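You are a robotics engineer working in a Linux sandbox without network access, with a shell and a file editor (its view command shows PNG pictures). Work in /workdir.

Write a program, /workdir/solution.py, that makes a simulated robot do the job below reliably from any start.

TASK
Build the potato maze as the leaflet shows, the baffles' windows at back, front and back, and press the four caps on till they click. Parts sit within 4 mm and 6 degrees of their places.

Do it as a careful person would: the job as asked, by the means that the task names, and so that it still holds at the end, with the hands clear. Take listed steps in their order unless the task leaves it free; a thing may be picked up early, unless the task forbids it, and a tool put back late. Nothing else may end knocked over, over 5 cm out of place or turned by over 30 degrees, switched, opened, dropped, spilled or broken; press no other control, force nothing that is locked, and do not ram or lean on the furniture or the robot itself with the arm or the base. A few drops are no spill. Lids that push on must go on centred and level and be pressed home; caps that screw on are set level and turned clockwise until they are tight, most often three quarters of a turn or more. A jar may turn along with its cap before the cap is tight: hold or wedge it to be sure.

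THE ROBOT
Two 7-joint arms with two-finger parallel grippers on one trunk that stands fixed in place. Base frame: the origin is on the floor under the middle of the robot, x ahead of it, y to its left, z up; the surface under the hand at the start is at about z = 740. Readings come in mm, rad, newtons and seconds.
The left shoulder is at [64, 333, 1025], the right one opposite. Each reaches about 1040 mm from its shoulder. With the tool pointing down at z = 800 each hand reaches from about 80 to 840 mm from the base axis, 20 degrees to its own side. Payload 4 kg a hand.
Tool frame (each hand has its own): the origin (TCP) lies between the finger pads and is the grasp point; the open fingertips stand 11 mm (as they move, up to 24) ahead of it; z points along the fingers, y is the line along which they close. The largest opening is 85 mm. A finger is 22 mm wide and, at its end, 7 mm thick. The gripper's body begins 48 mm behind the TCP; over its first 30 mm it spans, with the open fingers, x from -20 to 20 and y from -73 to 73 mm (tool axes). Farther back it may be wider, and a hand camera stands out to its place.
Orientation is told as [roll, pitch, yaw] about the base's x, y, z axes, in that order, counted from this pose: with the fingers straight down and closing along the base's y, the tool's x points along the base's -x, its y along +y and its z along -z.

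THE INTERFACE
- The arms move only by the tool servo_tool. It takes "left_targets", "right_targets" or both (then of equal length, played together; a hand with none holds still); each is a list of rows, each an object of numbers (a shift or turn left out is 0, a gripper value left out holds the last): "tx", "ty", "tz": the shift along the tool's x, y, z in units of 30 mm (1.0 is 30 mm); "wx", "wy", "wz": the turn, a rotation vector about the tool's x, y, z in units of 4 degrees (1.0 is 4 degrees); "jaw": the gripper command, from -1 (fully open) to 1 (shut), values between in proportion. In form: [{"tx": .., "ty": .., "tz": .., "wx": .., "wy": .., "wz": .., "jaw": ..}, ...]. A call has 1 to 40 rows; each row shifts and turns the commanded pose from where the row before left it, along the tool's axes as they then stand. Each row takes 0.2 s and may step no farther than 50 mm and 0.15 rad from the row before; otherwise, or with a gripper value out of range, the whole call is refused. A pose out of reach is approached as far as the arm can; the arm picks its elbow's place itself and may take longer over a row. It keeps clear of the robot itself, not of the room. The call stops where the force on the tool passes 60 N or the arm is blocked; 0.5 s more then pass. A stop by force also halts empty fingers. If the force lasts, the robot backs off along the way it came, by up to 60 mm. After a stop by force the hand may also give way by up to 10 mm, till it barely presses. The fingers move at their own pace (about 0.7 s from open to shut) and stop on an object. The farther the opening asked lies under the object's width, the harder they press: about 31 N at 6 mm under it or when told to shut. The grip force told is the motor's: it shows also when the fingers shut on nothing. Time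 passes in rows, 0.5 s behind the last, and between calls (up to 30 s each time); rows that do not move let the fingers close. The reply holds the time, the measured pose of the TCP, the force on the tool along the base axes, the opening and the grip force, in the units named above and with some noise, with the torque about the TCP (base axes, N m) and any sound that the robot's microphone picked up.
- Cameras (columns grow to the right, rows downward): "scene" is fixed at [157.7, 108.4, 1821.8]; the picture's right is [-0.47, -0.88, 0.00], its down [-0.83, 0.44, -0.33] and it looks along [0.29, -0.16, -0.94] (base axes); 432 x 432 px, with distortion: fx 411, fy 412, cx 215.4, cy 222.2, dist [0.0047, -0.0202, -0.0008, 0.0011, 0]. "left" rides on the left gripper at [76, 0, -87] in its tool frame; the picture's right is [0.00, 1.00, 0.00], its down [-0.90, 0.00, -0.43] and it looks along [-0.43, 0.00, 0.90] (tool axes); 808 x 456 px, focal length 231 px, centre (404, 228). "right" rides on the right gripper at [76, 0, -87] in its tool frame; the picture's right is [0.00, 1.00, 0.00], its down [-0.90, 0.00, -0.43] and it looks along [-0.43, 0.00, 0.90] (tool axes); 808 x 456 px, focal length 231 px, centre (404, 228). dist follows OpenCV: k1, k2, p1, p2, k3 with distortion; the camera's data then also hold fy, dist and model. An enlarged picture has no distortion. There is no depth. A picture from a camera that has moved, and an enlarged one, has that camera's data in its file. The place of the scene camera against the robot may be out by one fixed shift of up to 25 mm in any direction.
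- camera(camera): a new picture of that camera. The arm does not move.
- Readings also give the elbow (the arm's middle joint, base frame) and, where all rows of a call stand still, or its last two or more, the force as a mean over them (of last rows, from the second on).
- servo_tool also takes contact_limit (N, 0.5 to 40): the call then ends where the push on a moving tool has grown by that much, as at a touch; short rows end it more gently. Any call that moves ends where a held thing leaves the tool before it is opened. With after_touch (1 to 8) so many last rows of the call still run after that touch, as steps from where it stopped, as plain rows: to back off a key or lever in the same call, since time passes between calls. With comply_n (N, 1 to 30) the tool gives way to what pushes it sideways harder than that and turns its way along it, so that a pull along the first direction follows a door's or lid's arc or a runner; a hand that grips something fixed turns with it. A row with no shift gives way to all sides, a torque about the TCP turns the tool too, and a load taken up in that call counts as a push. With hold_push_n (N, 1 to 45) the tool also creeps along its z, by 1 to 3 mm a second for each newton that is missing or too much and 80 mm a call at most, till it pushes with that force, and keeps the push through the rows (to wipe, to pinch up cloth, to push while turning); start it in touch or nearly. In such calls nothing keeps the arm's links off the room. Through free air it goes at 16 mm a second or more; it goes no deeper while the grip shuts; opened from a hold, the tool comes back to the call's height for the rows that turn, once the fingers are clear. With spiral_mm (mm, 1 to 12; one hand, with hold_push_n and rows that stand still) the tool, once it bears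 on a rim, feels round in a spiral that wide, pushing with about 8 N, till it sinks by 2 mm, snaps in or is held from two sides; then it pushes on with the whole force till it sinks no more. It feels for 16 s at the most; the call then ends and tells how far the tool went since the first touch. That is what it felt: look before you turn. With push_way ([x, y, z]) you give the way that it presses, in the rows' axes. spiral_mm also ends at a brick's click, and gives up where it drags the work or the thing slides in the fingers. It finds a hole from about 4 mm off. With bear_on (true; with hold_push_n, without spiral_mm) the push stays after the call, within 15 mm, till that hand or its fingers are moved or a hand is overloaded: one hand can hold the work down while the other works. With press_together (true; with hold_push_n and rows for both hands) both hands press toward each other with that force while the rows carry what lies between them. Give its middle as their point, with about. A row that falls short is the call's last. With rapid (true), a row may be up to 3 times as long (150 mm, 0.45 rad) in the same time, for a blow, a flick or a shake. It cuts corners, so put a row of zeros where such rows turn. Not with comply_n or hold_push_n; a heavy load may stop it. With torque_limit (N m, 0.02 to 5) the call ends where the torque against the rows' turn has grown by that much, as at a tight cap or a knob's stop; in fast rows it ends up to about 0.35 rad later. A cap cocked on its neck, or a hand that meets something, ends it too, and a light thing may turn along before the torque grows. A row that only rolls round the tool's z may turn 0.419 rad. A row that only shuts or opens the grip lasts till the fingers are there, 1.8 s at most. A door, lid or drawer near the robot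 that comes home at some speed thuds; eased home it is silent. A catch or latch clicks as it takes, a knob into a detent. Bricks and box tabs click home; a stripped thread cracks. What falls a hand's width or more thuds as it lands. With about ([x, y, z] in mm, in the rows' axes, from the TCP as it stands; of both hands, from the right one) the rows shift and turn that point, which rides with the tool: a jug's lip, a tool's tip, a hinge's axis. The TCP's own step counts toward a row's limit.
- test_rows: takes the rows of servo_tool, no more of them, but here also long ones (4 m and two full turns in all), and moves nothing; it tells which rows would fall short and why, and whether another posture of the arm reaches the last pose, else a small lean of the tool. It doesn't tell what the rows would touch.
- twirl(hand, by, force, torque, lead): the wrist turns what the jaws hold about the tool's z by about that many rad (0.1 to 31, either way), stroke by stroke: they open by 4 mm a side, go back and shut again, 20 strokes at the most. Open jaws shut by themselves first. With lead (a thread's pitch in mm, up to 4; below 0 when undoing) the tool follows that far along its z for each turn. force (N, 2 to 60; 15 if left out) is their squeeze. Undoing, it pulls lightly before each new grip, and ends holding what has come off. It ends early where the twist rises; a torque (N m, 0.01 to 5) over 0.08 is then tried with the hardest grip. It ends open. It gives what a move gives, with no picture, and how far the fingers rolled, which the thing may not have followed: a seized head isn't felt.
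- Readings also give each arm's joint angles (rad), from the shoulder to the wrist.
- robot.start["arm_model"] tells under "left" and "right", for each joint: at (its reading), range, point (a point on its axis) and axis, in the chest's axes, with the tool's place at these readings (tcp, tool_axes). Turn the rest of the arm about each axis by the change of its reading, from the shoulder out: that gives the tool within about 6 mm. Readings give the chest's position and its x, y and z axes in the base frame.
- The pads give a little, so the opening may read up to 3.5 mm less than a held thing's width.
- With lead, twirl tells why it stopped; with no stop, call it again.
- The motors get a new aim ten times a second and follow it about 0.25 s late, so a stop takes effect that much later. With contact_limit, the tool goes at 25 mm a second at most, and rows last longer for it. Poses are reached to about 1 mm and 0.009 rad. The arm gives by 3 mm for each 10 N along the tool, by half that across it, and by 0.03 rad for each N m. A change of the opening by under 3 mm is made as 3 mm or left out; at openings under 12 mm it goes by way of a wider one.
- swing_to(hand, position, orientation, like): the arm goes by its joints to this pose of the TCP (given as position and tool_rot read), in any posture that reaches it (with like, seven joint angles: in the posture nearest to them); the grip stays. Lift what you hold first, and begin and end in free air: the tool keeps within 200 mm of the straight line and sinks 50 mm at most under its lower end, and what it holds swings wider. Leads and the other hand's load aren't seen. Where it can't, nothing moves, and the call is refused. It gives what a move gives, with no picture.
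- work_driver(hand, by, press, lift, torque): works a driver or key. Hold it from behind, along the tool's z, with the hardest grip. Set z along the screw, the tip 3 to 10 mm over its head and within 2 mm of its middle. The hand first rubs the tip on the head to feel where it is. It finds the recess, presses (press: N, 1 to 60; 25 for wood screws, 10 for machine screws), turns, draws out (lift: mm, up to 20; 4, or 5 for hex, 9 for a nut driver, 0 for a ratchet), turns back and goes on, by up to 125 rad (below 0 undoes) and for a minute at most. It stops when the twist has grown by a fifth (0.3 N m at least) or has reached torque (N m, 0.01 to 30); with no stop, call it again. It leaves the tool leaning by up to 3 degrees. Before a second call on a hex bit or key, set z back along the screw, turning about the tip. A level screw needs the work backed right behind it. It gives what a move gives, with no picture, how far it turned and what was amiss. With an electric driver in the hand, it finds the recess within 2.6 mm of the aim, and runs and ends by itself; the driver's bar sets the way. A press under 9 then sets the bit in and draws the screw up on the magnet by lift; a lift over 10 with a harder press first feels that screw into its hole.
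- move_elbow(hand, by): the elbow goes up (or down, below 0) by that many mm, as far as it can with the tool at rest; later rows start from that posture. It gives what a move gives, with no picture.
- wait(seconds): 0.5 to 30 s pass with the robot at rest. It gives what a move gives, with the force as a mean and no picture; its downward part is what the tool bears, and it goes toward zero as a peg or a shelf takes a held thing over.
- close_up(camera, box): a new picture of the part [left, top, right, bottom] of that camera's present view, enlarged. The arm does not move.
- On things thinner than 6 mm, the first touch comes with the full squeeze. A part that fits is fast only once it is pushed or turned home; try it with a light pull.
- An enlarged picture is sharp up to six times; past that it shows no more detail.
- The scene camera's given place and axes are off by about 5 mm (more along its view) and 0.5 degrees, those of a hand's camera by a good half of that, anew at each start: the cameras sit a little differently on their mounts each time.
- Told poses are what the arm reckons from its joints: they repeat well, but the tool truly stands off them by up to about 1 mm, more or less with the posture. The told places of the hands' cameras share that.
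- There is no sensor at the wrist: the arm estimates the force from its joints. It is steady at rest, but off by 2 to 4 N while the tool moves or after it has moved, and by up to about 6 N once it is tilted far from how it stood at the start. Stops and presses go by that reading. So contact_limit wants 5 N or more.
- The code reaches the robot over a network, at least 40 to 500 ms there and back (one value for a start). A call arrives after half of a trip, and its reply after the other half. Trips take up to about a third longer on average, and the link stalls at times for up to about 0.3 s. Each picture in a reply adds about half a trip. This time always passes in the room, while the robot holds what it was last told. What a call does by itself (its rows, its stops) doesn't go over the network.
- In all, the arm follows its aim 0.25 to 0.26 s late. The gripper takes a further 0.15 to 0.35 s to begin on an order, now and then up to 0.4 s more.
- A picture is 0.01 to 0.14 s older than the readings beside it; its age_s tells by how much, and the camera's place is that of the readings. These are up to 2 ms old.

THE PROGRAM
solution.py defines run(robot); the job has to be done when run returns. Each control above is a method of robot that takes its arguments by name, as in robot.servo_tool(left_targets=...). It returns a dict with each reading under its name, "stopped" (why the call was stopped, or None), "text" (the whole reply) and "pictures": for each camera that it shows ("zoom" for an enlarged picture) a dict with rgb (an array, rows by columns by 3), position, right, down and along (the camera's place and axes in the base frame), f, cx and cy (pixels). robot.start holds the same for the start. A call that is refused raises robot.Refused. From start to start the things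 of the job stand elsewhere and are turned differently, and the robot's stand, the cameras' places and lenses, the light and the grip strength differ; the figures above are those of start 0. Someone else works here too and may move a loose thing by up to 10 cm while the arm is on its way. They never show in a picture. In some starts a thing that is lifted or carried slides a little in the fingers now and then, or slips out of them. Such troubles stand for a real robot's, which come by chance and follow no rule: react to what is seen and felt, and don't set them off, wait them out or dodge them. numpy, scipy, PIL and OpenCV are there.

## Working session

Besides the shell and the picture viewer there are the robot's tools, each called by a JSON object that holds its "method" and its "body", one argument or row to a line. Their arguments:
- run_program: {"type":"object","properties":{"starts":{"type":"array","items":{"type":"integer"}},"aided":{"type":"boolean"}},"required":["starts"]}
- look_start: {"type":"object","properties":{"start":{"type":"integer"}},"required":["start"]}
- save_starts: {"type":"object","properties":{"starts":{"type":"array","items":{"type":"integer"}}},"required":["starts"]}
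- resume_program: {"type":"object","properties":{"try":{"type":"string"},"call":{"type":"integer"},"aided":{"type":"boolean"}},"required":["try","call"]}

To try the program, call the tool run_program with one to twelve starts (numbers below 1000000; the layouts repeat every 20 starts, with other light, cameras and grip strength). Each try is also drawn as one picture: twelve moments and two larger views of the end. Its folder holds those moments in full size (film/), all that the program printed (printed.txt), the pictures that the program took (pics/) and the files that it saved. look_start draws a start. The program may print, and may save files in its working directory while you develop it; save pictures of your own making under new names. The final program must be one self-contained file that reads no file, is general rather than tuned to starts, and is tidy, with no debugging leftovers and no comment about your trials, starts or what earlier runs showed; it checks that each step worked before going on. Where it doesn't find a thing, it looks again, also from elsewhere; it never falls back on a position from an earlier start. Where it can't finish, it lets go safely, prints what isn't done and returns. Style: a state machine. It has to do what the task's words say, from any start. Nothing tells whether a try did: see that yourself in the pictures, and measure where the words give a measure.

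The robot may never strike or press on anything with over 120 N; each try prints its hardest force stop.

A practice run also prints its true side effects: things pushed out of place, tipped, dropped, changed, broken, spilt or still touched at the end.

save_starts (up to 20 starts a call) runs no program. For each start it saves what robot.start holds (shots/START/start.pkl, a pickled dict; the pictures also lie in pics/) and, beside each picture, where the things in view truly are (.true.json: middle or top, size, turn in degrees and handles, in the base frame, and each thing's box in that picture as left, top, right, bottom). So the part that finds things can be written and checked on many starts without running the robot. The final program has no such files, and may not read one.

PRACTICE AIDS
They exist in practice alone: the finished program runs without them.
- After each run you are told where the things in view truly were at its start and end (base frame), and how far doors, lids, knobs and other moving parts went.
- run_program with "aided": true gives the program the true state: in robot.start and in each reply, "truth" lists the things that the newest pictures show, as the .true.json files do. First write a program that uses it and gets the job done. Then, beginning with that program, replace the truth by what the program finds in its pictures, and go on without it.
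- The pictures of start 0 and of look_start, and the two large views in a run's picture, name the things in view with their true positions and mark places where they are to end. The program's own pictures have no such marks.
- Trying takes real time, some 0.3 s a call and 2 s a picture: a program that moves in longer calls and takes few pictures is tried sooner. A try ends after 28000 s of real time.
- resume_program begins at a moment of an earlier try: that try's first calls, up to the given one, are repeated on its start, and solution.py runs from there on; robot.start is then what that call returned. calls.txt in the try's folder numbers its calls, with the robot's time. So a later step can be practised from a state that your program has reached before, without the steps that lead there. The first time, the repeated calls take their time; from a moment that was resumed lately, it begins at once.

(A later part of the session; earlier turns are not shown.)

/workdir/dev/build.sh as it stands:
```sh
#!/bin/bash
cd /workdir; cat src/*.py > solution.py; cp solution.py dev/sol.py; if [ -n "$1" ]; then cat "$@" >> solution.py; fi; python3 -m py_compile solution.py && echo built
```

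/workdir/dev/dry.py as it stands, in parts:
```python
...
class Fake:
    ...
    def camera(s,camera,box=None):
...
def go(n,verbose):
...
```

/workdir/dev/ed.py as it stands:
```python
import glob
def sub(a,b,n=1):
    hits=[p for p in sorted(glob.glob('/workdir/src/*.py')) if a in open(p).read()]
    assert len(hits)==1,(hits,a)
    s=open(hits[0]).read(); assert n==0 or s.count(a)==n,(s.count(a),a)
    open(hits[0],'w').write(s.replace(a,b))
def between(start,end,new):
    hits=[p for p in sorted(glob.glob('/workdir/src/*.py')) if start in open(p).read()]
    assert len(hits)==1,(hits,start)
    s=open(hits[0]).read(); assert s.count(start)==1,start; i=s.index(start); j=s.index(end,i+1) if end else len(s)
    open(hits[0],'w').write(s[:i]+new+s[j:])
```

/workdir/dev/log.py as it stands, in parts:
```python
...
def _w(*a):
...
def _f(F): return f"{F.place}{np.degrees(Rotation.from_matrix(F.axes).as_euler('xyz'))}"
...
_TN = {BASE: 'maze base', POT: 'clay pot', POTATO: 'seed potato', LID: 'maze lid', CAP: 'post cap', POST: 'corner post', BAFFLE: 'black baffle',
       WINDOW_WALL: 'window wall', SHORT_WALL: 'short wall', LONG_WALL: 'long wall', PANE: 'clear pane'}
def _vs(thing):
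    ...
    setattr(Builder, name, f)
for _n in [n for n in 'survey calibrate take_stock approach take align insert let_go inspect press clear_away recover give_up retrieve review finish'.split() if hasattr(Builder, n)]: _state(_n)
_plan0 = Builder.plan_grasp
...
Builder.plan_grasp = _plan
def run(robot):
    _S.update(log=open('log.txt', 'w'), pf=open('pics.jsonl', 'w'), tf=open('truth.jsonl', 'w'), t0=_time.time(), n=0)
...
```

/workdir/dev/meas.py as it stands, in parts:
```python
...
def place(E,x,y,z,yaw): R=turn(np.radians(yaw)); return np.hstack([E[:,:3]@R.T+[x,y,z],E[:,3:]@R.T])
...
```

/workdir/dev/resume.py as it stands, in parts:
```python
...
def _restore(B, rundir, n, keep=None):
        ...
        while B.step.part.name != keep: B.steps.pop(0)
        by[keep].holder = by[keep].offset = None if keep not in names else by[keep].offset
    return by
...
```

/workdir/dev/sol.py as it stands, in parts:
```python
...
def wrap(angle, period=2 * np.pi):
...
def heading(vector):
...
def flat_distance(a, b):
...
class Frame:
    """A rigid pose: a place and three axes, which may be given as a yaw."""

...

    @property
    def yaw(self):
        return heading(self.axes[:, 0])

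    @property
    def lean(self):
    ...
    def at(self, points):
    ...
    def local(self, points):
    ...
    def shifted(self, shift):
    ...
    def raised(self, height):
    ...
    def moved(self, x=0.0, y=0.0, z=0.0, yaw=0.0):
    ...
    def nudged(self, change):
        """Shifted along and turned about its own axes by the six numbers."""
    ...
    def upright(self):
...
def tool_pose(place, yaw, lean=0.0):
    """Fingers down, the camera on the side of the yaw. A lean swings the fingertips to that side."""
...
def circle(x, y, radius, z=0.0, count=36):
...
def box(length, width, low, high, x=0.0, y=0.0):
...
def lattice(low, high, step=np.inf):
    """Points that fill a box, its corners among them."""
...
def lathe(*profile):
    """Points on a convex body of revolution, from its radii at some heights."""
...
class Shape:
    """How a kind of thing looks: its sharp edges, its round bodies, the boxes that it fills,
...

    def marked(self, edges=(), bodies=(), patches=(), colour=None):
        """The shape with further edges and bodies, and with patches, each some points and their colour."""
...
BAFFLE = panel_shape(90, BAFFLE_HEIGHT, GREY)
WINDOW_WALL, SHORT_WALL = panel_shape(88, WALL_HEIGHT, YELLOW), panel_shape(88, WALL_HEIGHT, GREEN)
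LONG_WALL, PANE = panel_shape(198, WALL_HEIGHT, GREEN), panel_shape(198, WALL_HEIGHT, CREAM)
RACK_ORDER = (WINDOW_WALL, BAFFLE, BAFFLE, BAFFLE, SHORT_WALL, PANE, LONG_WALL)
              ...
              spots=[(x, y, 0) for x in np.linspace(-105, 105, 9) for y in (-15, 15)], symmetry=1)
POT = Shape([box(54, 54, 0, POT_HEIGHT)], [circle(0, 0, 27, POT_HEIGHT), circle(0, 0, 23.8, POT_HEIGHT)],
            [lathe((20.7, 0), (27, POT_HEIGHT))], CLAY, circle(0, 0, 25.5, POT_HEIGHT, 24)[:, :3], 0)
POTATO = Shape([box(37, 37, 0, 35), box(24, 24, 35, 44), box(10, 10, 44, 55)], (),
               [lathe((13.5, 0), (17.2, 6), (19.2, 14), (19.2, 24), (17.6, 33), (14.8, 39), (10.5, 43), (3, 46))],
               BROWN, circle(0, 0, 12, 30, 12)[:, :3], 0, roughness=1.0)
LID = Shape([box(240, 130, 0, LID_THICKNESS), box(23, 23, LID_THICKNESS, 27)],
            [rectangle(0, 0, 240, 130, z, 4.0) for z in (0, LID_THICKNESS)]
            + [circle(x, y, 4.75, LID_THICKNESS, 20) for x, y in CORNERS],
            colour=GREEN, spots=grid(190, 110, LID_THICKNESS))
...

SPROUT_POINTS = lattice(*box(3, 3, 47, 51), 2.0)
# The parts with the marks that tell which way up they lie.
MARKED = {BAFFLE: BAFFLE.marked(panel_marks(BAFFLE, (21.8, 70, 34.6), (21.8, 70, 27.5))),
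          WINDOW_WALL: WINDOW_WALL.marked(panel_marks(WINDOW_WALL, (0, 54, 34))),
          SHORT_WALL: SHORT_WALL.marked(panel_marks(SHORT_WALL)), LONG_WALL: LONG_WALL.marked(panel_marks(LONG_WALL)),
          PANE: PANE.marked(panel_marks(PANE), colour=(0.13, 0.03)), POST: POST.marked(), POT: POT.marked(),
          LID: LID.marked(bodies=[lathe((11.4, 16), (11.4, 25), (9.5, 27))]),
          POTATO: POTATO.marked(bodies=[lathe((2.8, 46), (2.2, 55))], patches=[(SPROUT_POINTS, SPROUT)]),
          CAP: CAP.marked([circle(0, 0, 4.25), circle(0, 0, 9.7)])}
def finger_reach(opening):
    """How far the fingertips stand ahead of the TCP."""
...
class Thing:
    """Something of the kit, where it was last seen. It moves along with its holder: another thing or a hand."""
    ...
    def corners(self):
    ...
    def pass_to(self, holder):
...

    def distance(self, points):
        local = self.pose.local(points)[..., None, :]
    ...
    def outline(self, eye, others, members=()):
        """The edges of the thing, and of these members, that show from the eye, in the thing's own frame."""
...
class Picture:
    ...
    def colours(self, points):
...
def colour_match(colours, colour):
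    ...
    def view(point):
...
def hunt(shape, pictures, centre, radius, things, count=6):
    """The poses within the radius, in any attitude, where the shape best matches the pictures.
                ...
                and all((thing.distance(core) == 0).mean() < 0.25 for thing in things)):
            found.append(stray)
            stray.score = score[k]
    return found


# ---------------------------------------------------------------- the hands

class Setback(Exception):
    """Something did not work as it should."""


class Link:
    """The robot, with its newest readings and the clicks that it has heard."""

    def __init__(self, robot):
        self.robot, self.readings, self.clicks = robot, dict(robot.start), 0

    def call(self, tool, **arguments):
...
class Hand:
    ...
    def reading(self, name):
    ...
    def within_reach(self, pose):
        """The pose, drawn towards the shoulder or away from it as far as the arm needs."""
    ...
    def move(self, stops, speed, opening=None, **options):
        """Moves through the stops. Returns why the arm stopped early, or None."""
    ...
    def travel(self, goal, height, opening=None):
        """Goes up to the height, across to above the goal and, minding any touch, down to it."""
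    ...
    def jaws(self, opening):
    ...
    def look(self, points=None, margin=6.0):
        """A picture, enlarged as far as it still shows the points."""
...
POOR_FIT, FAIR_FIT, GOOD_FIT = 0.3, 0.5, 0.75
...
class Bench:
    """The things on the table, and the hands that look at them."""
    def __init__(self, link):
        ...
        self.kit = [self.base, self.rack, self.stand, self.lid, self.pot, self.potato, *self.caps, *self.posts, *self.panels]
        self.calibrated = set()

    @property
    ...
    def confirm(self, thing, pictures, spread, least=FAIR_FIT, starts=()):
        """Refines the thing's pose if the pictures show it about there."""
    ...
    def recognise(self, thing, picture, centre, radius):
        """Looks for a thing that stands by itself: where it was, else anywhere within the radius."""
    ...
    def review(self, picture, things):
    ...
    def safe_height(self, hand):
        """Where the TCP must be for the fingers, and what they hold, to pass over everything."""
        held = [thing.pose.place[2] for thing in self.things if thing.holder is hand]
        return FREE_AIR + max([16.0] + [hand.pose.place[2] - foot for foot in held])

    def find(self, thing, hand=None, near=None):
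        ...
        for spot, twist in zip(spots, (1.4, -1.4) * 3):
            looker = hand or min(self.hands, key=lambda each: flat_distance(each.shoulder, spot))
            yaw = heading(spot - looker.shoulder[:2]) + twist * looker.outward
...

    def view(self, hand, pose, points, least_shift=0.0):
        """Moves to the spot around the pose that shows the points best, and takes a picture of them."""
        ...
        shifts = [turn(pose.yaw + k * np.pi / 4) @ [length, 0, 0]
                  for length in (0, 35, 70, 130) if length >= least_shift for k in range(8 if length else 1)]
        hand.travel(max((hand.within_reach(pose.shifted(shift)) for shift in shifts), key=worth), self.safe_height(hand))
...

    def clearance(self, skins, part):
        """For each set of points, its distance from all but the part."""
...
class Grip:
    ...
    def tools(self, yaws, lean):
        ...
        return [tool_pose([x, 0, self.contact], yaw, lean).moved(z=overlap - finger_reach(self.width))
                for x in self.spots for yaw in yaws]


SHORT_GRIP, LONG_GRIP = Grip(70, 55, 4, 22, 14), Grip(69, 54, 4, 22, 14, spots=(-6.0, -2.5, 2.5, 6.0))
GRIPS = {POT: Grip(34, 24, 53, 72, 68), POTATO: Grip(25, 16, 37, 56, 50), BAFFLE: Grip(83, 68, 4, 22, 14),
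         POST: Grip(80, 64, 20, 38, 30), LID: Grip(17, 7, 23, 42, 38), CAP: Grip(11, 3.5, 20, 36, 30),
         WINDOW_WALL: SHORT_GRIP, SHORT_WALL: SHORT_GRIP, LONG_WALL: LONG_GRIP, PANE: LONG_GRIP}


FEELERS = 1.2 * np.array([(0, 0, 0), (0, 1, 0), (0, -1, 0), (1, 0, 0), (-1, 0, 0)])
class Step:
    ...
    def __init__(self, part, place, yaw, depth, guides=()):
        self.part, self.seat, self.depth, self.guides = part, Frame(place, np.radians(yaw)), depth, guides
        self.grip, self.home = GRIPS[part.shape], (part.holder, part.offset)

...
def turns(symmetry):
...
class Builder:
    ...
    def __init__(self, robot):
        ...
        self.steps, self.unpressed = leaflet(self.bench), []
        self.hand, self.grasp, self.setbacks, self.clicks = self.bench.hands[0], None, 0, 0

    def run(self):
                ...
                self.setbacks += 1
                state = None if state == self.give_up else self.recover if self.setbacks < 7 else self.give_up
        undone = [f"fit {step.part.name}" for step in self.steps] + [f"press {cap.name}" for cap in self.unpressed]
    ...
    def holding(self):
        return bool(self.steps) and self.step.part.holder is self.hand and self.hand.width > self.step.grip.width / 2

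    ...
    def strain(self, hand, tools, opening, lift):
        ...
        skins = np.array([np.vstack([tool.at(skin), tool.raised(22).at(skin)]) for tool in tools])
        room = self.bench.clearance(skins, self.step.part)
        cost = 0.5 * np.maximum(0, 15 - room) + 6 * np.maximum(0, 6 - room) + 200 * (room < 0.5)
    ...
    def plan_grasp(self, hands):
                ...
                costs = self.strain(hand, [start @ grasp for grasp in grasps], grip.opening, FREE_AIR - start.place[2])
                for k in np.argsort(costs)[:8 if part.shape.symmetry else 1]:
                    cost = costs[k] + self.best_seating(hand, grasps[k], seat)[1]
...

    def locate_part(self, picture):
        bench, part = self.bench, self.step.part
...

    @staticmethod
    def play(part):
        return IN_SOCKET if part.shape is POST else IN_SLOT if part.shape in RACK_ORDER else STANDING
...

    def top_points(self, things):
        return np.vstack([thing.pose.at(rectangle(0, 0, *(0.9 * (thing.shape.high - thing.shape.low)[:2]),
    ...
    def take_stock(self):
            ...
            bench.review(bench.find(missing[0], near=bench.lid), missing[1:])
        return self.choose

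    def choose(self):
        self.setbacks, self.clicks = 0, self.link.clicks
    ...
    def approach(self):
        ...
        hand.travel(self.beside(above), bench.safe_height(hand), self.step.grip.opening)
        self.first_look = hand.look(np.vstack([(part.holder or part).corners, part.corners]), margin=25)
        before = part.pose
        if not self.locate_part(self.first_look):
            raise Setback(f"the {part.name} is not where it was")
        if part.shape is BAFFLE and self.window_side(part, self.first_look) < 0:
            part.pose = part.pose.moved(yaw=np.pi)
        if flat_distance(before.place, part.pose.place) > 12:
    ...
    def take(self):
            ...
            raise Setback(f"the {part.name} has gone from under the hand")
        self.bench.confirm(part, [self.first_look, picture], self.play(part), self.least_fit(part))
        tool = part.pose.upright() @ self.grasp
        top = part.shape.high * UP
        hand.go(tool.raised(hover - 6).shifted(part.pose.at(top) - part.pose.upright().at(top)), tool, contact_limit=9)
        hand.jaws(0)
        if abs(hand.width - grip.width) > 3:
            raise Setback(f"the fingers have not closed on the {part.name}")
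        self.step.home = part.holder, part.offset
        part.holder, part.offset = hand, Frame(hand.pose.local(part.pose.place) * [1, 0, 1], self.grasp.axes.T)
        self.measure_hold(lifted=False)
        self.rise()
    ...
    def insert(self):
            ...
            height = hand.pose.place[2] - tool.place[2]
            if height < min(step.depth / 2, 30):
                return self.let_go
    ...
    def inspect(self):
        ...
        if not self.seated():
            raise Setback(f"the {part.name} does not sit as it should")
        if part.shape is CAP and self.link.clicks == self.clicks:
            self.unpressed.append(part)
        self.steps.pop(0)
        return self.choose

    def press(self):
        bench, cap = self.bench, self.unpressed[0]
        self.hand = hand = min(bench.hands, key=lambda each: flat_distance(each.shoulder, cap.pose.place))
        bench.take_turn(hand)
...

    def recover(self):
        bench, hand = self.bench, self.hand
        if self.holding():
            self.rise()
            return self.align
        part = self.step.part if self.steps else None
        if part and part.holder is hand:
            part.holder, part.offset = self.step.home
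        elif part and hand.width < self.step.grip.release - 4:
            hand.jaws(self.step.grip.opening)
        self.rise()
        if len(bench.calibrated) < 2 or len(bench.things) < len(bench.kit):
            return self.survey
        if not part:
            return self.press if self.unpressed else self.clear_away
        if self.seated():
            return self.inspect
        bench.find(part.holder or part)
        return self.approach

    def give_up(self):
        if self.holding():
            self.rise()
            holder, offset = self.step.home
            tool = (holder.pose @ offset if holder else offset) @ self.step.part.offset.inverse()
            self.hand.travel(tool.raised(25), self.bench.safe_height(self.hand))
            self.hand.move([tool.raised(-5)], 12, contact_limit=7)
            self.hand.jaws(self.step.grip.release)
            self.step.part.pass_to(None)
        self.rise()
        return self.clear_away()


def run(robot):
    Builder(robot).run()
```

```bash
cd /workdir/dev && python3 - <<'E'
from ed import *
# ---- shapes
sub('''POT = Shape(''','''TRAY = Shape([box(270, 323, 0, TRAY_FLOOR)] + [box(7, 323, 0, 12, x=x) for x in (-131.5, 131.5)]
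             + [box(270, 7, 0, 12, y=y) for y in (-158, 158)])
POT = Shape(''')
sub('''SPROUT_POINTS = lattice(*box(3, 3, 47, 51), 2.0)
''','')
sub('patches=[(SPROUT_POINTS, SPROUT)])','[(lattice(*box(3, 3, 47, 51), 2.0), SPROUT)])')
sub('POTATO.marked(bodies=[lathe((2.8, 46), (2.2, 55))], ','POTATO.marked((), [lathe((2.8, 46), (2.2, 55))], ')
sub('''    def marked(self''','''    def flips(self):
        """The turns about its middle after which it fills nearly the same room."""
        half = self.high - self.middle
        alike = [axes for axes in QUARTER_TURNS if np.all(abs(abs(axes) @ half - half) < 0.15 * half)]
        return [Frame(self.middle - axes @ self.middle, axes) for axes in alike if self.symmetry == 2 or axes[0, 0] == 1]

    def marked(self''')
sub('''    def distance(self, points):''','''    @property
    def middle(self):
        return self.pose.at(self.shape.middle)

    def distance(self, points):''')
# ---- vision
sub('''            found.append(stray)
            stray.score = score[k]
    return found
''','''            found.append(stray)
    return found


def fit_anyhow(stray, pictures, others, leeways):
    """Fits a thing that may lie in any attitude. Returns its merit: for its edges, for their number and for its colours."""
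    half = stray.shape.high - stray.shape.middle
    size, before = np.linalg.norm(half), stray.middle
    for leeway in leeways:
        spread = leeway / np.r_[1, 1, 1, np.maximum(size / 2.5, size - half)]
        merit = fit(stray, pictures, spread, others, Frame(stray.middle, stray.pose.axes))
    for points, colour in stray.shape.patches:
        match = np.mean([colour_match(picture.colours(stray.pose.at(points)), colour) for picture in pictures])
        merit *= min(1.0, 0.5 + match)
    shown = np.mean([len(stray.outline(picture.camera.place, others)) for picture in pictures])
    return (merit + 0.05 * np.log(shown / 100 + 0.01)) * (np.linalg.norm(stray.middle - before) < 25)
''')
# ---- bench
sub('''        self.calibrated = set()
''','''        self.tray, self.calibrated = Thing("tray", TRAY), set()
''')
sub('''        held = [thing.pose.place[2] for thing in self.things if thing.holder is hand]
        return FREE_AIR + max([16.0] + [hand.pose.place[2] - foot for foot in held])
''','''        held = [thing for thing in self.things if thing.holder is hand]
        return FREE_AIR + max([16.0] + [max(np.linalg.norm(thing.offset.place),
                                            hand.pose.place[2] - thing.corners[:, 2].min()) for thing in held])

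    def nearer_hand(self, spot):
        return min(self.hands, key=lambda hand: flat_distance(hand.shoulder, spot))
''')
sub("hand or min(self.hands, key=lambda each: flat_distance(each.shoulder, spot))","hand or self.nearer_hand(spot)")
sub("min(bench.hands, key=lambda each: flat_distance(each.shoulder, cap.pose.place))","bench.nearer_hand(cap.pose.place)")
sub("def view(self, hand, pose, points, least_shift=0.0):","def view(self, hand, pose, points):")
sub("for length in (0, 35, 70, 130) if length >= least_shift for k","for length in (0, 35, 70, 130) for k")
between('    def clearance(self',None,'''    def circle(self, hand, centre, radius, height, twists):
        """Pictures of a ball from several sides above it."""
        self.take_turn(hand)
        bearing, pictures = heading(centre - hand.shoulder), []
        for twist in np.copysign(1, hand.twist(hand.pose)) * np.array(twists):
            hand.travel(hand.within_reach(tool_pose([*centre[:2], height], bearing + twist)), self.safe_height(hand), 85)
            ring = circle(*centre[:2], radius, centre[2], 8)[:, :3]
            pictures.append(hand.look(np.vstack([ring, centre + min(radius, 80) * UP])))
        return pictures

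    def pinpoint(self, shape, pictures, centre, likely):
        """How a part near the centre lies, with that pose's merit. The likely poses are preferred."""
        def tried(pose, leeways, bonus=0.0):
            stray = Thing("stray", shape, pose)
            return fit_anyhow(stray, pictures, self.things, leeways) + bonus, stray.pose

        def best(tries):
            return max(tries, key=lambda each: each[0], default=(0.0, Frame(centre)))

        _, pose = best(tried(stray.pose, (3, 3, 1)) for stray in hunt(shape, pictures, centre, 25, self.things))
        return best([tried(pose @ flip, (2, 0.7)) for flip in shape.flips()]
                    + [tried(pose, (2, 0.7), 0.1) for pose in likely if flat_distance(pose.place, centre) < 40])

    def clearance(self, skins, part, astray):
        """For each set of points, its distance from all but the part; for a stray part also from table and tray."""
        near = [thing for thing in self.things if thing is not part and thing.distance(skins[0, :1])[0] < 200]
        room = np.min([np.full(len(skins), 99.0)] + [thing.distance(skins).min(1) for thing in near], axis=0)
        return np.min([room, self.tray.distance(skins).min(1), skins[..., 2].min(1) - TABLE], axis=0) if astray else room
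''')
# ---- job
sub('''                for x in self.spots for yaw in yaws]
''','''                for x in self.spots for yaw in yaws]

    def makeshifts(self, yaws, lean):
        """The same for a part that is hard to get at, each with how much less of the part it holds."""
        rises, spots = ((0, 10, 18), (*self.spots[::3], -25, 25)) if self.width < 5 else ((0, 3), self.spots)
        return [(tool_pose([x, 0, self.contact + rise], yaw, lean).moved(z=overlap - finger_reach(self.width)),
                 rise + 2 * (12 - overlap) + abs(x) / 2)
                for rise in rises for overlap in (3, 6, 9, 12) for x in spots for yaw in yaws]
''')
sub("spots=(-6.0, -2.5, 2.5, 6.0))","spots=np.arange(-7.5, 8, 2.5))")
sub("[:8 if part.shape.symmetry else 1]","[:14 if part.shape.symmetry else 1]")
sub("self.grip, self.home = GRIPS[part.shape], (part.holder, part.offset)","self.grip, self.home, self.astray = GRIPS[part.shape], (part.holder, part.offset), False")
sub("self.hand, self.grasp, self.setbacks, self.clicks = self.bench.hands[0], None, 0, 0","""self.hand, self.setbacks, self.clicks = self.bench.hands[0], 0, 0
        self.grasp, self.taken_at, self.looks = None, None, []""")
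sub("self.setbacks < 7","self.setbacks < 9")
sub("self.hand.width > self.step.grip.width / 2","self.hand.width > 0.85 * self.step.grip.width - 1")
sub("self.bench.clearance(skins, self.step.part)","self.bench.clearance(skins, self.step.part, self.step.astray)")
between('    def locate_part(self','    @staticmethod\n    def play','''    def plan_retrieval(self):
        """Chooses the hand and the grasp for a part that lies anyhow. Seating it may need a tool that leans far."""
        part, grip, options = self.step.part, self.step.grip, [(np.inf, None, None)]
        yaws, seat = turns(part.shape.symmetry * (2 if part.shape is LID else 1)), self.bench.base.pose @ self.step.seat
        for lean in np.radians(np.arange(-36, 79, 6)):
            grasps = [(grasp, loss) for grasp, loss in grip.makeshifts(yaws, lean)
                      if (part.pose @ grasp).axes[2, 2] < -0.55
                      and (part.shape.symmetry or abs((part.pose @ grasp).axes[2, 1]) < 0.3)]
            for hand in self.bench.hands if grasps else ():
                tools = [part.pose @ grasp for grasp, _ in grasps]
                costs = self.strain(hand, tools, grip.opening, FREE_AIR - part.corners[:, 2].min())
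                costs += [loss + 40 * tool.lean ** 2 for (_, loss), tool in zip(grasps, tools)]
                for k in np.argsort(costs)[:4]:
                    cost = costs[k] + self.best_seating(hand, grasps[k][0], seat)[1] + 60 * lean ** 2
                    options.append((cost + flat_distance(hand.shoulder, part.middle) / 15, hand, grasps[k][0]))
        cost, hand, self.grasp = min(options, key=lambda option: option[0])
        if cost > 450:
            raise Setback(f"there is no way to take hold of the {part.name} as it lies")
        self.hand = hand

    def sight(self, part, picture):
        """Refines the pose of a part in its holder, where a panel may lean either way."""
        leanings = [part.pose.upright().nudged([0, 0, 0, lean, 0, 0]) for lean in (-0.08, 0.08) if part.shape in RACK_ORDER]
        return self.bench.confirm(part, [picture], self.play(part), self.least_fit(part), leanings)

    def locate_part(self, picture):
        part = self.step.part
        lead = part.holder or part
        return self.bench.recognise(lead, picture, lead.pose.place, 130) and (part is lead or self.sight(part, picture))

    def check_sprout(self, picture):
        part = self.step.part
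        if part.shape is POTATO:
            if colour_match(picture.colours(part.pose.at(lattice(*box(6, 6, 47, 51), 1.5))), SPROUT).max() < 0.55:
                raise Setback("the potato's sprout is not on top")

''')
sub('''    def top_points(self''','''    def close_on_part(self):
        hand, part = self.hand, self.step.part
        hand.jaws(0)
        if abs(hand.width - self.step.grip.width) > 2 + self.step.grip.width / 15:
            raise Setback(f"the fingers have not closed on the {part.name}")
        part.holder, part.offset = hand, Frame(hand.pose.local(part.pose.place) * [1, 0, 1], self.grasp.axes.T)
        self.taken_at = hand.pose

    def put_back(self):
        """Sets down what the fingers hold where they took it. It may hang lower than is known."""
        hand = self.hand
        if flat_distance(hand.pose.place, self.taken_at.place) > 8:
            hand.travel(self.taken_at.raised(60), self.bench.safe_height(hand) + 30)
        hand.move([self.taken_at.raised(-5)], 15, contact_limit=6)
        hand.jaws(self.step.grip.opening)
        self.step.part.pass_to(None)

    def leads(self, lost_at, likely):
        """The places where a lost part may be: the likely ones beneath, what shows from high up, the other likely ones."""
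        shape = MARKED[self.step.part.shape]
        yield from (pose.at(shape.middle) for pose in likely if flat_distance(pose.place, lost_at) < 50)
        for radius in (130, 260):
            self.hand = self.bench.nearer_hand(lost_at)
            pictures = self.bench.circle(self.hand, lost_at, radius + 30, TABLE + 380, np.array([1.5, -1.5]) - self.setbacks % 3 / 4)
            yield from (stray.middle for stray in hunt(shape, pictures, lost_at, radius, self.bench.things, 3))
        yield from (pose.at(shape.middle) for pose in likely)

    def lies_at(self, pose):
        """Whether the part is as good as at the pose."""
        part = self.step.part
        gap, tilt = (6, 0.26) if part.shape is POTATO else (3, 0.14)
        askew = part.shape.symmetry and abs(wrap(part.pose.yaw - pose.yaw, 2 * np.pi / part.shape.symmetry)) > 0.1
        return np.linalg.norm(part.pose.place - pose.place) < gap and part.pose.axes[2, 2] > np.cos(tilt) and not askew

    def top_points(self''')
sub('''        return self.choose

    def choose''','''        lid_side = np.sign(bench.stand.pose.local(bench.lid.pose.place)[1])
        bench.tray.offset = bench.stand.pose.moved(y=26.5 * lid_side, z=-STAND_HEIGHT)
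        return self.choose

    def choose''')
sub('''        self.first_look = hand.look(np.vstack([(part.holder or part).corners, part.corners]), margin=25)
        before = part.pose
        if not self.locate_part(self.first_look):
            raise Setback(f"the {part.name} is not where it was")
        if part.shape is BAFFLE and self.window_side(part, self.first_look) < 0:
''','''        picture, before = hand.look(np.vstack([(part.holder or part).corners, part.corners]), margin=25), part.pose
        self.looks = [picture]
        if not self.locate_part(picture):
            raise Setback(f"the {part.name} is not where it was")
        if part.shape is BAFFLE and self.window_side(part, picture) < 0:
''')
sub('''        self.bench.confirm(part, [self.first_look, picture], self.play(part), self.least_fit(part))
''','''        self.bench.confirm(part, [*self.looks, picture], self.play(part), self.least_fit(part))
        self.check_sprout(picture)
''')
between('''        hand.jaws(0)
        if abs(hand.width - grip.width) > 3:''','        self.measure_hold(lifted=False)','''        self.step.home = part.holder, part.offset
        self.close_on_part()
''')
sub("min(step.depth / 2, 30)","min(step.depth / 2, 40)")
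sub('''            raise Setback(f"the {part.name} does not sit as it should")
''','''            raise Setback(f"the {part.name} does not sit as it should")
        self.check_sprout(picture)
        for baffle in bench.things if part.shape in (SHORT_WALL, LONG_WALL) else ():
            if baffle.shape is BAFFLE:
                self.sight(baffle, picture)
''')
between('    def recover(self','def run(robot)','''    def recover(self):
        bench, hand = self.bench, self.hand
        if self.holding():
            self.rise()
            return self.align
        part = self.step.part if self.steps else None
        if part and part.holder is hand:
            self.step.astray = True
            if hand.width > 1.5:
                self.put_back()
            part.pass_to(None)
        if part and hand.reading("gripper_force") > 5:
            hand.jaws(max(self.step.grip.opening, min(85.0, hand.width + 10)))
        self.rise()
        if len(bench.calibrated) < 2 or len(bench.things) < len(bench.kit) or not bench.tray.offset:
            return self.survey
        if not part:
            return self.press if self.unpressed else self.clear_away
        if self.step.astray or self.setbacks > 1:
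            return self.seek
        if self.seated():
            return self.inspect
        bench.find(part.holder or part)
        return self.approach

    def seek(self):
        bench, step = self.bench, self.step
        part, shape, (holder, offset) = step.part, MARKED[step.part.shape], step.home
        step.astray, lost_at = True, np.r_[part.middle[:2], TABLE + 20]
        bench.kit = [thing for thing in bench.kit if thing is not part]
        self.hand = bench.nearer_hand(lost_at)
        bench.review(bench.circle(self.hand, lost_at, 600, TABLE + 260, [1.4 - self.setbacks % 3])[0], bench.kit)
        seat, home = self.seat(), holder.pose @ offset if holder else offset
        likely = [pose.moved(yaw=yaw) for pose in (seat, home) for yaw in turns(1 + (part.shape is BAFFLE))]
        visited, sightings = [], []
        for spot in self.leads(lost_at, likely):
            if all(flat_distance(spot, other) > 15 for other in visited):
                visited.append(spot)
                self.hand = bench.nearer_hand(spot)
                radius, height = np.linalg.norm(shape.high - shape.middle) + 25, max(TABLE + 190, spot[2] + 130)
                pictures = bench.circle(self.hand, spot, radius, height, (1.7, 0.0, -1.7))
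                sightings.append((*bench.pinpoint(shape, pictures, spot, likely), pictures))
                if sightings[-1][0] > GOOD_FIT:
                    break
        merit, pose, self.looks = max(sightings, key=lambda sighting: sighting[0])
        if merit < FAIR_FIT:
            raise Setback(f"the {part.name} is nowhere to be seen")
        part.holder, part.offset = None, pose
        bench.kit.append(part)
        if self.lies_at(seat) and (part.shape is not BAFFLE or abs(wrap(pose.yaw - seat.yaw)) < 1):
            part.pass_to(bench.base)
            return self.inspect
        if self.lies_at(home):
            part.pass_to(holder)
            return self.approach
        return self.retrieve

    def retrieve(self):
        bench, part = self.bench, self.step.part
        self.plan_retrieval()
        hand, tool = self.hand, part.pose @ self.grasp
        way_out = np.cross(np.cross(tool.axes[:, 1], UP), tool.axes[:, 1])
        way_out *= (part.corners[:, 2].max() - tool.place[2] + 35) / way_out[2]
        bench.take_turn(hand)
        hand.travel(tool.shifted(way_out), bench.safe_height(hand), self.step.grip.opening)
        stray, picture = Thing(part.name, MARKED[part.shape], part.pose), hand.look(part.corners, margin=15)
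        others = [thing for thing in bench.things if thing is not part]
        if fit_anyhow(stray, [picture], others, [0.3]) < self.least_fit(part):
            raise Setback(f"the {part.name} has gone from under the hand")
        fit_anyhow(stray, [*self.looks, picture], others, [0.7])
        part.pose = stray.pose
        hand.go(part.pose @ self.grasp, contact_limit=9)
        self.close_on_part()
        hand.go(hand.aim.shifted(way_out / 2), speed=50)
        self.rise()
        self.check_hold()
        return self.align

    def give_up(self):
        if self.steps and self.step.part.holder is self.hand and self.hand.width > 1.5:
            self.rise()
            self.put_back()
        self.rise()
        return self.clear_away()


''')
s=open('log.py').read()
s=s.replace("retrieve review finish","retrieve seek")
s=s.replace("def run(robot):","""_TN.update({MARKED[k]: v for k, v in _TN.items() if k in MARKED})
_any0 = fit_anyhow
def fit_anyhow(stray, pictures, others, leeways):
    global fit
    f1, fit = fit, _fit0
    try: m = _any0(stray, pictures, others, leeways)
    finally: fit = f1
    _w(f"      any {[p.n for p in pictures]} {leeways} -> {m:.2f} at {stray.middle.round()} tilt {np.degrees(np.arccos(stray.pose.axes[2, 2].clip(-1, 1))):.0f}", _vs(stray)); return m
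_pin0 = Bench.pinpoint
def _pin(self, shape, pictures, centre, likely):
    m, pose = _pin0(self, shape, pictures, centre, likely); t = Thing('x', shape, pose)
    _w(f"    PIN {[p.n for p in pictures]} around {centre.round()} -> {m:.2f} at {t.middle.round()} tilt {np.degrees(np.arccos(pose.axes[2, 2].clip(-1, 1))):.0f}", _vs(t)); return m, pose
Bench.pinpoint = _pin
_pr0 = Builder.plan_retrieval
def _pr(self):
    _pr0(self); t = self.step.part.pose @ self.grasp
    _w(f"    RETRIEVE {self.hand.side} grasp {_f(self.grasp)} lean {np.degrees(self.grasp.lean):.0f} tool tilt {np.degrees(t.lean):.0f} twist {np.degrees(self.hand.twist(t)):.0f}")
Builder.plan_retrieval = _pr
def run(robot):""")
open('log.py','w').write(s)
E
./build.sh && cat dry.py | head -50
```

```text
built
"""dry run: kinematic stub robot, vision stubbed with the truth"""
import sys,pickle,time; sys.path.insert(0,'/workdir/dev')
import numpy as np, sol
from sol import *
from vis import truth
np.set_printoptions(precision=1,suppress=True,linewidth=220)
import os; V=os.environ.get('V')
class Fake:
    class Refused(Exception): pass
    def __init__(s,n):
        s.start=pickle.load(open(f'/workdir/shots/{n}/start.pkl','rb')); s.r=dict(s.start); s.B=None; s.rows=0; s.calls=0; s.pics=0; s.minspare=99; s.maxtw=0; s.near=999; s.minclear=(99,)
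        s.pose={h:Frame(s.r[h+'_position'],Rotation.from_euler('xyz',s.r[h+'_tool_rot']).as_matrix()@np.diag([-1.,1,-1])) for h in('left','right')}
    def servo_tool(s,left_targets=None,right_targets=None,**o):
        h='left' if left_targets else 'right'; rows=left_targets or right_targets; s.r['text']=''; B=s.B; hand=B.bench.hands[h=='right']; s.calls+=1
        assert len(rows)<=40
        bl=[]
        for r in rows:
            v=np.array([r.get(k,0) for k in('tx','ty','tz','wx','wy','wz')])*([30]*3+[np.radians(4)]*3)
            assert np.linalg.norm(v[:3])<=50 and np.linalg.norm(v[3:])<=.15,v
            s.pose[h]=s.pose[h].nudged(v); s.rows+=1; bl.append(hand.spare_bend(s.pose[h]))
            if 'jaw' in r: s.r[h+'_gripper_width']=max((1-r['jaw'])*42.5,B.step.grip.width if B.steps and r['jaw']==1 else 0)
            s.minspare=min(s.minspare,hand.spare_reach(s.pose[h])); s.short=min(getattr(s,"short",999),np.linalg.norm(hand.arm(s.pose[h]))); s.near=min(s.near,hand.spare_bend(s.pose[h]) if s.calls>1 else 999); s.apart=min(getattr(s,'apart',999),flat_distance(s.pose['left'].place,s.pose['right'].place) if s.calls>2 else 999)
            if s.calls>8: s.maxtw=max(s.maxtw,abs(hand.twist(s.pose[h])))
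        if V and s.calls>1 and min(bl)<35: print('   ',h,B.steps[0].part.name if B.steps else '',np.round([bl[0],min(bl),bl[-1]]),s.pose[h].place)
        if o.get('contact_limit')==7: s.pose[h]=s.pose[h].raised(4)
        if not B.steps and len(rows)==4 and 'wx' not in rows[0]: s.r['text']='heard: snap'
        p=s.pose[h]; s.r[h+'_position']=p.place.tolist(); s.r[h+'_tool_rot']=Rotation.from_matrix(p.axes@np.diag([-1.,1,-1])).as_euler('xyz').tolist()
        s.r[h+'_joint angles']=[0]*6+[-hand.outward*hand.twist(p)]
        if B.steps and B.bench.things:
            c=B.bench.clearance(p.at(gripper_skin(s.r[h+'_gripper_width']))[None],B.step.part)[0]
            k=B.step.part.name[:2]+('t' if flat_distance(p.place,B.bench.base.pose.place)>150 else 's'); s.mc=getattr(s,'mc',{}); s.mc[k]=min(s.mc.get(k,99),round(float(c),1))
        return dict(s.r)
    def camera(s,camera,box=None):
        s.pics+=1; c=s.pose[camera]@Frame(CAMERA_PLACE,CAMERA_AXES)
        d=dict(rgb=np.zeros((20,20,3)),f=231,cx=404,cy=228,position=c.place,right=c.axes[:,0],down=c.axes[:,1],along=c.axes[:,2])
        s.r['text']=''
        return dict(s.r,pictures={camera:d,'zoom':d})
    close_up=camera
    def move_elbow(s,**k): return dict(s.r)
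    swing_to=move_elbow
def go(n,verbose):
    d={}
    for t in truth(n): d.setdefault(t['name'],[]).append(t)
    F=Fake(n); B=Builder(F); F.B=B; b=B.bench
    fr=lambda t,z:Frame([*t['centre'][:2],z],np.radians(t['yaw']))
    b.base.offset=fr(d['maze base'][0],764); b.rack.offset=fr(d['window wall'][0],762).moved(y=120); b.lid.offset=fr(d['maze lid'][0],744)
    L=b.lid.offset; b.stand.offset=L.moved(0,-110,21); b.pot.offset=fr(d['clay pot'][0],744); b.potato.offset=fr(d['seed potato'][0],744)
    for c,(x,y) in zip(b.caps,((45,-163),(95,-163),(45,-203),(95,-203))): c.offset=L.moved(x,y)
    sol.fit=lambda *a,**k:0.9; Bench.recognise=lambda *a:True; sol.least_squares=lambda f,x:type('R',(),{'x':x}); Builder.window_side=lambda *a:1
    out=[]; i0=Builder.let_go
```

```bash
cd /workdir/dev && cat > mk_resume.sh <<'E'
#!/bin/bash
# usage: mk_resume.sh RUNDIR CALL PARTNAME NSTEPS
cat > /workdir/dev/e7.py <<X

def _exp(B):
    by = _restore(B, '$1', $2, '$3'); bench = B.bench
    L = [_json.loads(l) for l in open('/workdir/runs/$1/pics.jsonl') if _json.loads(l)['n'] <= $2]
    first = [d for d in L if all(t[2] for t in d['things'])][0]; T = {t[0]: t for t in first['things']}
    st, lid = Frame(*T['post stand'][2]), Frame(*T['lid'][2])
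    bench.tray.offset = st.moved(y=26.5 * np.sign(st.local(lid.place)[1]), z=-STAND_HEIGHT)
    h = [t for d in L for t in d['things'] if t[0] == '$3' and t[2] and t[1] not in ('left', 'right', 'base')][-1]
    B.step.home = by.get(h[1]), Frame(*h[2])
    held = [d for d in L for t in d['things'] if t[0] == '$3' and t[1] in ('left', 'right')]
    B.taken_at = Frame(*held[0]['tool']); part = B.step.part
    if part.offset is None: part.holder, part.offset = B.hand, Frame([0, 0, 40]); B.step.astray = True
    del B.steps[$4:]; B.survey = B.recover; B.setbacks = 1
    _run0(B)
_run0 = Builder.run; Builder.run = _exp
X
cd /workdir; dev/build.sh dev/log.py dev/resume.py dev/e7.py
E
chmod +x mk_resume.sh; ./mk_resume.sh 020_start67 52 potato 2; grep -n -m3 -B3 SETBACK ../runs/020_start67/log.txt | cut -c1-170 | head -12;  grep -n -m1 -B4 SETBACK ../runs/020_start78/log.txt | cut -c1-170; grep -n -m1 -B3 SETBACK ../runs/020_start74/log.txt | cut -c1-170
```

```text
built
198-  #50 t107 r 1r  p[ 362.8 -225.4  782.4] F[-0.1 -0.6  1.9] w36.7 q[ 0.26  0.54 -0.1   2.26  0.15  0.35  0.83] ey-280  
199-    fit potato [51] s1.5 -> 0.99 d[-0.39 -0.07  0.01][-0.  0. -0.] TRUTH d[ 0.8 -0.7 -0.5] dyaw 0.0 tilt 0 
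200-  #52 t109 r 12r  p[ 363.5 -224.9  886.4] F[-0.5  2.9  1.9] w0.0 q[ 0.21  0.27 -0.14  2.14  0.06  0.73  0.91] ey-311 stopped in row 10 (right hand): the held thing le
201:!! SETBACK the right hand did not get where it should: stopped in row 10 (right hand): the held thing left the tool; the commanded pose is now the measured one
--
219-    fit potato [57, 60] s1.5 -> 0.59 d[ 0.12 -0.35  0.  ][0. 0. 0.] TRUTH d[10.2 -4.6  8.5] dyaw 0.0 tilt 81 
220-  #61 t129 r 3r {'contact_limit': 9} p[ 338.9 -213.8  782.7] F[-0.7  1.2  1.7] w56.4 q[ 0.35  0.52 -0.07  2.32  0.11  0.31  0.54] ey-265  
221-  #62 t130 r 1r  p[ 339.2 -213.9  783. ] F[-0.3  0.   5.5] w45.2 q[ 0.35  0.52 -0.07  2.31  0.11  0.32  0.54] ey-265  
222:!! SETBACK the fingers have not closed on the potato
--
241-    fit potato [68, 71] s1.5 -> 0.71 d[-0.14 -0.07  0.01][0. 0. 0.] TRUTH d[ 2.7 -2.6 11.5] dyaw 0.0 tilt 99 
242-  #72 t151 r 3r {'contact_limit': 9} p[ 335.1 -214.2  783. ] F[-1.9  0.   2. ] w56.8 q[ 0.33  0.51 -0.08  2.33  0.12  0.31  0.54] ey-268  
200-  #50 t131 l 3r {'contact_limit': 9} p[ 294.1 -221.5  781.8] F[0.6 0.8 2.7] w56.3 q[ 0.94  1.   -0.48  1.22  0.47  1.02  0.36] ey48  
201-  #51 t133 l 1r  p[ 294.1 -221.5  782. ] F[0.5 0.7 2.8] w37.8 q[ 0.94  1.   -0.48  1.22  0.47  1.02  0.36] ey48  
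202-    fit potato [52] s1.5 -> 0.99 d[-0.32  0.06 -0.  ][0.   0.01 0.  ] TRUTH d[-0.8  0.7 -0.6] dyaw 0.0 tilt 0 
203-  #53 t136 l 12r  p[ 294.4 -221.3  815.4] F[ 0.2 -0.5  1.3] w24.0 q[ 0.94  0.96 -0.49  1.2   0.45  1.09  0.38] ey58 stopped in row 7 (left hand): the held thing left 
204:!! SETBACK the left hand did not get where it should: stopped in row 7 (left hand): the held thing left the tool; the commanded pose is now the measured one
352-== insert baffle 3 #126 t255 real340
353-  #127 t257 l 1r  p[492.4 216.2 994.5] F[-0.2  0.3  0.3] w4.0 q[ 0.72  0.42  0.68  1.58 -0.28  1.24 -1.64] ey220  
354-  #128 t262 l 6r {'contact_limit': 9} p[492.7 216.2 874.6] F[ 1.4 -1.1  0. ] w0.0 q[ 0.66  0.57  0.6   1.78 -0.4   0.92 -1.55] ey194 stopped in row 6 (left hand): the
355:!! SETBACK the left hand did not get where it should: stopped in row 6 (left hand): the held thing left the tool; the commanded pose is now the measured one
```

{"method": "resume_program", "body": {
  "try": "020_start67",
  "call": 52,
  "aided": true
}}

```text
start 67: the program crashed; ended at 113 s after 2 calls; force stops 0; side effects: none; picture: runs/028_start67/film.png
truly, at the start (base frame, mm): maze base middle [454.0, 59.0, 752.0], turned -14.0 degrees; window wall middle [375.0, 365.0, 791.0], turned -99.0 degrees; black baffle middle [414.0, 358.0, 798.0], turned -99.0 degrees; black baffle middle [453.0, 352.0, 798.0], turned -99.0 degrees; black baffle middle [493.0, 345.0, 798.0], turned -99.0 degrees; short wall middle [533.0, 339.0, 791.0], turned -99.0 degrees; clear pane middle [572.0, 333.0, 791.0], turned -99.0 degrees; long wall middle [612.0, 326.0, 791.0], turned -99.0 degrees; corner post middle [437.0, -151.0, 811.0], turned -86.0 degrees; corner post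 middle [441.0, -205.0, 811.0], turned -86.0 degrees; corner post middle [445.0, -259.0, 811.0], turned -86.0 degrees; corner post middle [448.0, -313.0, 811.0], turned -86.0 degrees; clay pot middle [357.0, -152.0, 762.0], turned -86.0 degrees; seed potato middle [362.0, -225.0, 772.0], turned -86.0 degrees; maze lid middle [552.0, -224.0, 757.0], turned -86.0 degrees; post cap middle [393.0, -280.0, 752.0], turned 94.0 degrees
truly, at the end (base frame, mm): maze base middle [454.0, 59.0, 752.0], turned -14.0 degrees; window wall middle [375.0, 365.0, 791.0], turned -99.0 degrees; black baffle middle [414.0, 358.0, 798.0], turned -99.0 degrees; black baffle middle [453.0, 352.0, 798.0], turned -99.0 degrees; black baffle middle [493.0, 345.0, 798.0], turned -99.0 degrees; short wall middle [533.0, 339.0, 791.0], turned -99.0 degrees; clear pane middle [572.0, 333.0, 791.0], turned -99.0 degrees; long wall middle [612.0, 326.0, 791.0], turned -99.0 degrees; corner post middle [437.0, -151.0, 811.0], turned -86.0 degrees; corner post middle [441.0, -205.0, 811.0], turned -86.0 degrees; corner post middle [445.0, -259.0, 811.0], turned -86.0 degrees; corner post middle [448.0, -313.0, 811.0], turned -86.0 degrees; clay pot middle [396.0, 74.0, 776.0], turned -104.0 degrees; seed potato middle [329.0, -209.0, 763.0], turned -109.0 degrees; maze lid middle [552.0, -224.0, 757.0], turned -86.0 degrees; post cap middle [393.0, -280.0, 752.0], turned 94.0 degrees
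Traceback (most recent call last):
  File "solution.py", line 1688, in run
    try: _S['B'].run()
         ~~~~~~~~~~~^^
  File "solution.py", line 1724, in _exp
    _run0(B)
    ~~~~~^^^
  File "solution.py", line 1124, in run
    state = state()
  File "solution.py", line 1655, in f
    try: return f0(self)
                ~~^^^^^^
  File "solution.py", line 1532, in recover
    bench.find(part.holder or part)
    ~~~~~~~~~~^^^^^^^^^^^^^^^^^^^^^
  File "solution.py", line 955, in find
    near = thing if thing.offset else near
                    ^^^^^^^^^^^^
AttributeError: 'Frame' object has no attribute 'offset'
```

```bash
cd /workdir/dev && python3 - <<'E'
s=open('resume.py').read()
s=s.replace("by[keep].holder = by[keep].offset = None if keep not in names else by[keep].offset","if keep not in names: by[keep].holder = by[keep].offset = None")
open('resume.py','w').write(s)
E
./mk_resume.sh 020_start67 52 potato 2
cat > show.sh <<'E'
#!/bin/bash
# compact view of a log: show.sh RUNDIR [from-call] [to-call]
awk -v a=${2:-0} -v b=${3:-99999} '{ if (match($0,/^ *#[0-9]+/)) {n=substr($0,RSTART,RLENGTH); gsub(/[ #]/,"",n); cur=n+0} else if (match($0,/^==.* #[0-9]+/)) {split($0,p,"#"); cur=p[2]+0}; if (cur>=a && cur<=b) print }' /workdir/runs/$1/log.txt | grep -v '^      any' | sed -E "s/ q\[[^]]*\] ey-?[0-9]+//; s/\{'contact_limit': ([0-9]+)\}/cl\1/; s/ +/ /g; s/ real[0-9]+//" | cut -c1-${W:-150}
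E
chmod +x show.sh
```

```text
built
```

{"method": "resume_program", "body": {
  "try": "020_start67",
  "call": 52,
  "aided": true
}}

```text
start 67: the program ran to its end; ended at 284 s after 94 calls; force stops 0; side effects: none; picture: runs/029_start67/film.png
truly, at the start (base frame, mm): maze base middle [454.0, 59.0, 752.0], turned -14.0 degrees; window wall middle [375.0, 365.0, 791.0], turned -99.0 degrees; black baffle middle [414.0, 358.0, 798.0], turned -99.0 degrees; black baffle middle [453.0, 352.0, 798.0], turned -99.0 degrees; black baffle middle [493.0, 345.0, 798.0], turned -99.0 degrees; short wall middle [533.0, 339.0, 791.0], turned -99.0 degrees; clear pane middle [572.0, 333.0, 791.0], turned -99.0 degrees; long wall middle [612.0, 326.0, 791.0], turned -99.0 degrees; corner post middle [437.0, -151.0, 811.0], turned -86.0 degrees; corner post middle [441.0, -205.0, 811.0], turned -86.0 degrees; corner post middle [445.0, -259.0, 811.0], turned -86.0 degrees; corner post middle [448.0, -313.0, 811.0], turned -86.0 degrees; clay pot middle [357.0, -152.0, 762.0], turned -86.0 degrees; seed potato middle [362.0, -225.0, 772.0], turned -86.0 degrees; maze lid middle [552.0, -224.0, 757.0], turned -86.0 degrees; post cap middle [393.0, -280.0, 752.0], turned 94.0 degrees
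truly, at the end (base frame, mm): maze base middle [454.0, 59.0, 752.0], turned -14.0 degrees; window wall middle [375.0, 365.0, 791.0], turned -99.0 degrees; black baffle middle [414.0, 358.0, 798.0], turned -99.0 degrees; black baffle middle [453.0, 352.0, 798.0], turned -99.0 degrees; black baffle middle [493.0, 345.0, 798.0], turned -99.0 degrees; short wall middle [533.0, 339.0, 791.0], turned -99.0 degrees; clear pane middle [572.0, 333.0, 791.0], turned -99.0 degrees; long wall middle [612.0, 326.0, 791.0], turned -99.0 degrees; corner post middle [437.0, -151.0, 811.0], turned -86.0 degrees; corner post middle [441.0, -205.0, 811.0], turned -86.0 degrees; corner post middle [445.0, -259.0, 811.0], turned -86.0 degrees; corner post middle [448.0, -313.0, 811.0], turned -86.0 degrees; clay pot middle [396.0, 74.0, 776.0], turned -104.0 degrees; seed potato middle [329.0, -208.0, 763.0], turned -110.0 degrees; maze lid middle [552.0, -225.0, 757.0], turned -86.0 degrees; post cap middle [393.0, -280.0, 752.0], turned 94.0 degrees
[#26 insert] Setback: the maze is no longer under the hand.
[#35 insert] Setback: the maze is no longer under the hand.
[#45 insert] Setback: the maze is no longer under the hand.
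[#55 insert] Setback: the maze is no longer under the hand.
[#64 insert] Setback: the maze is no longer under the hand.
[#68 align] Setback: the left hand did not get where it should: it fell short.
[#77 insert] Setback: the maze is no longer under the hand.
[#86 insert] Setback: the maze is no longer under the hand.
Not done: fit potato, fit baffle 1.
calls 94 clock 284 real 146
```

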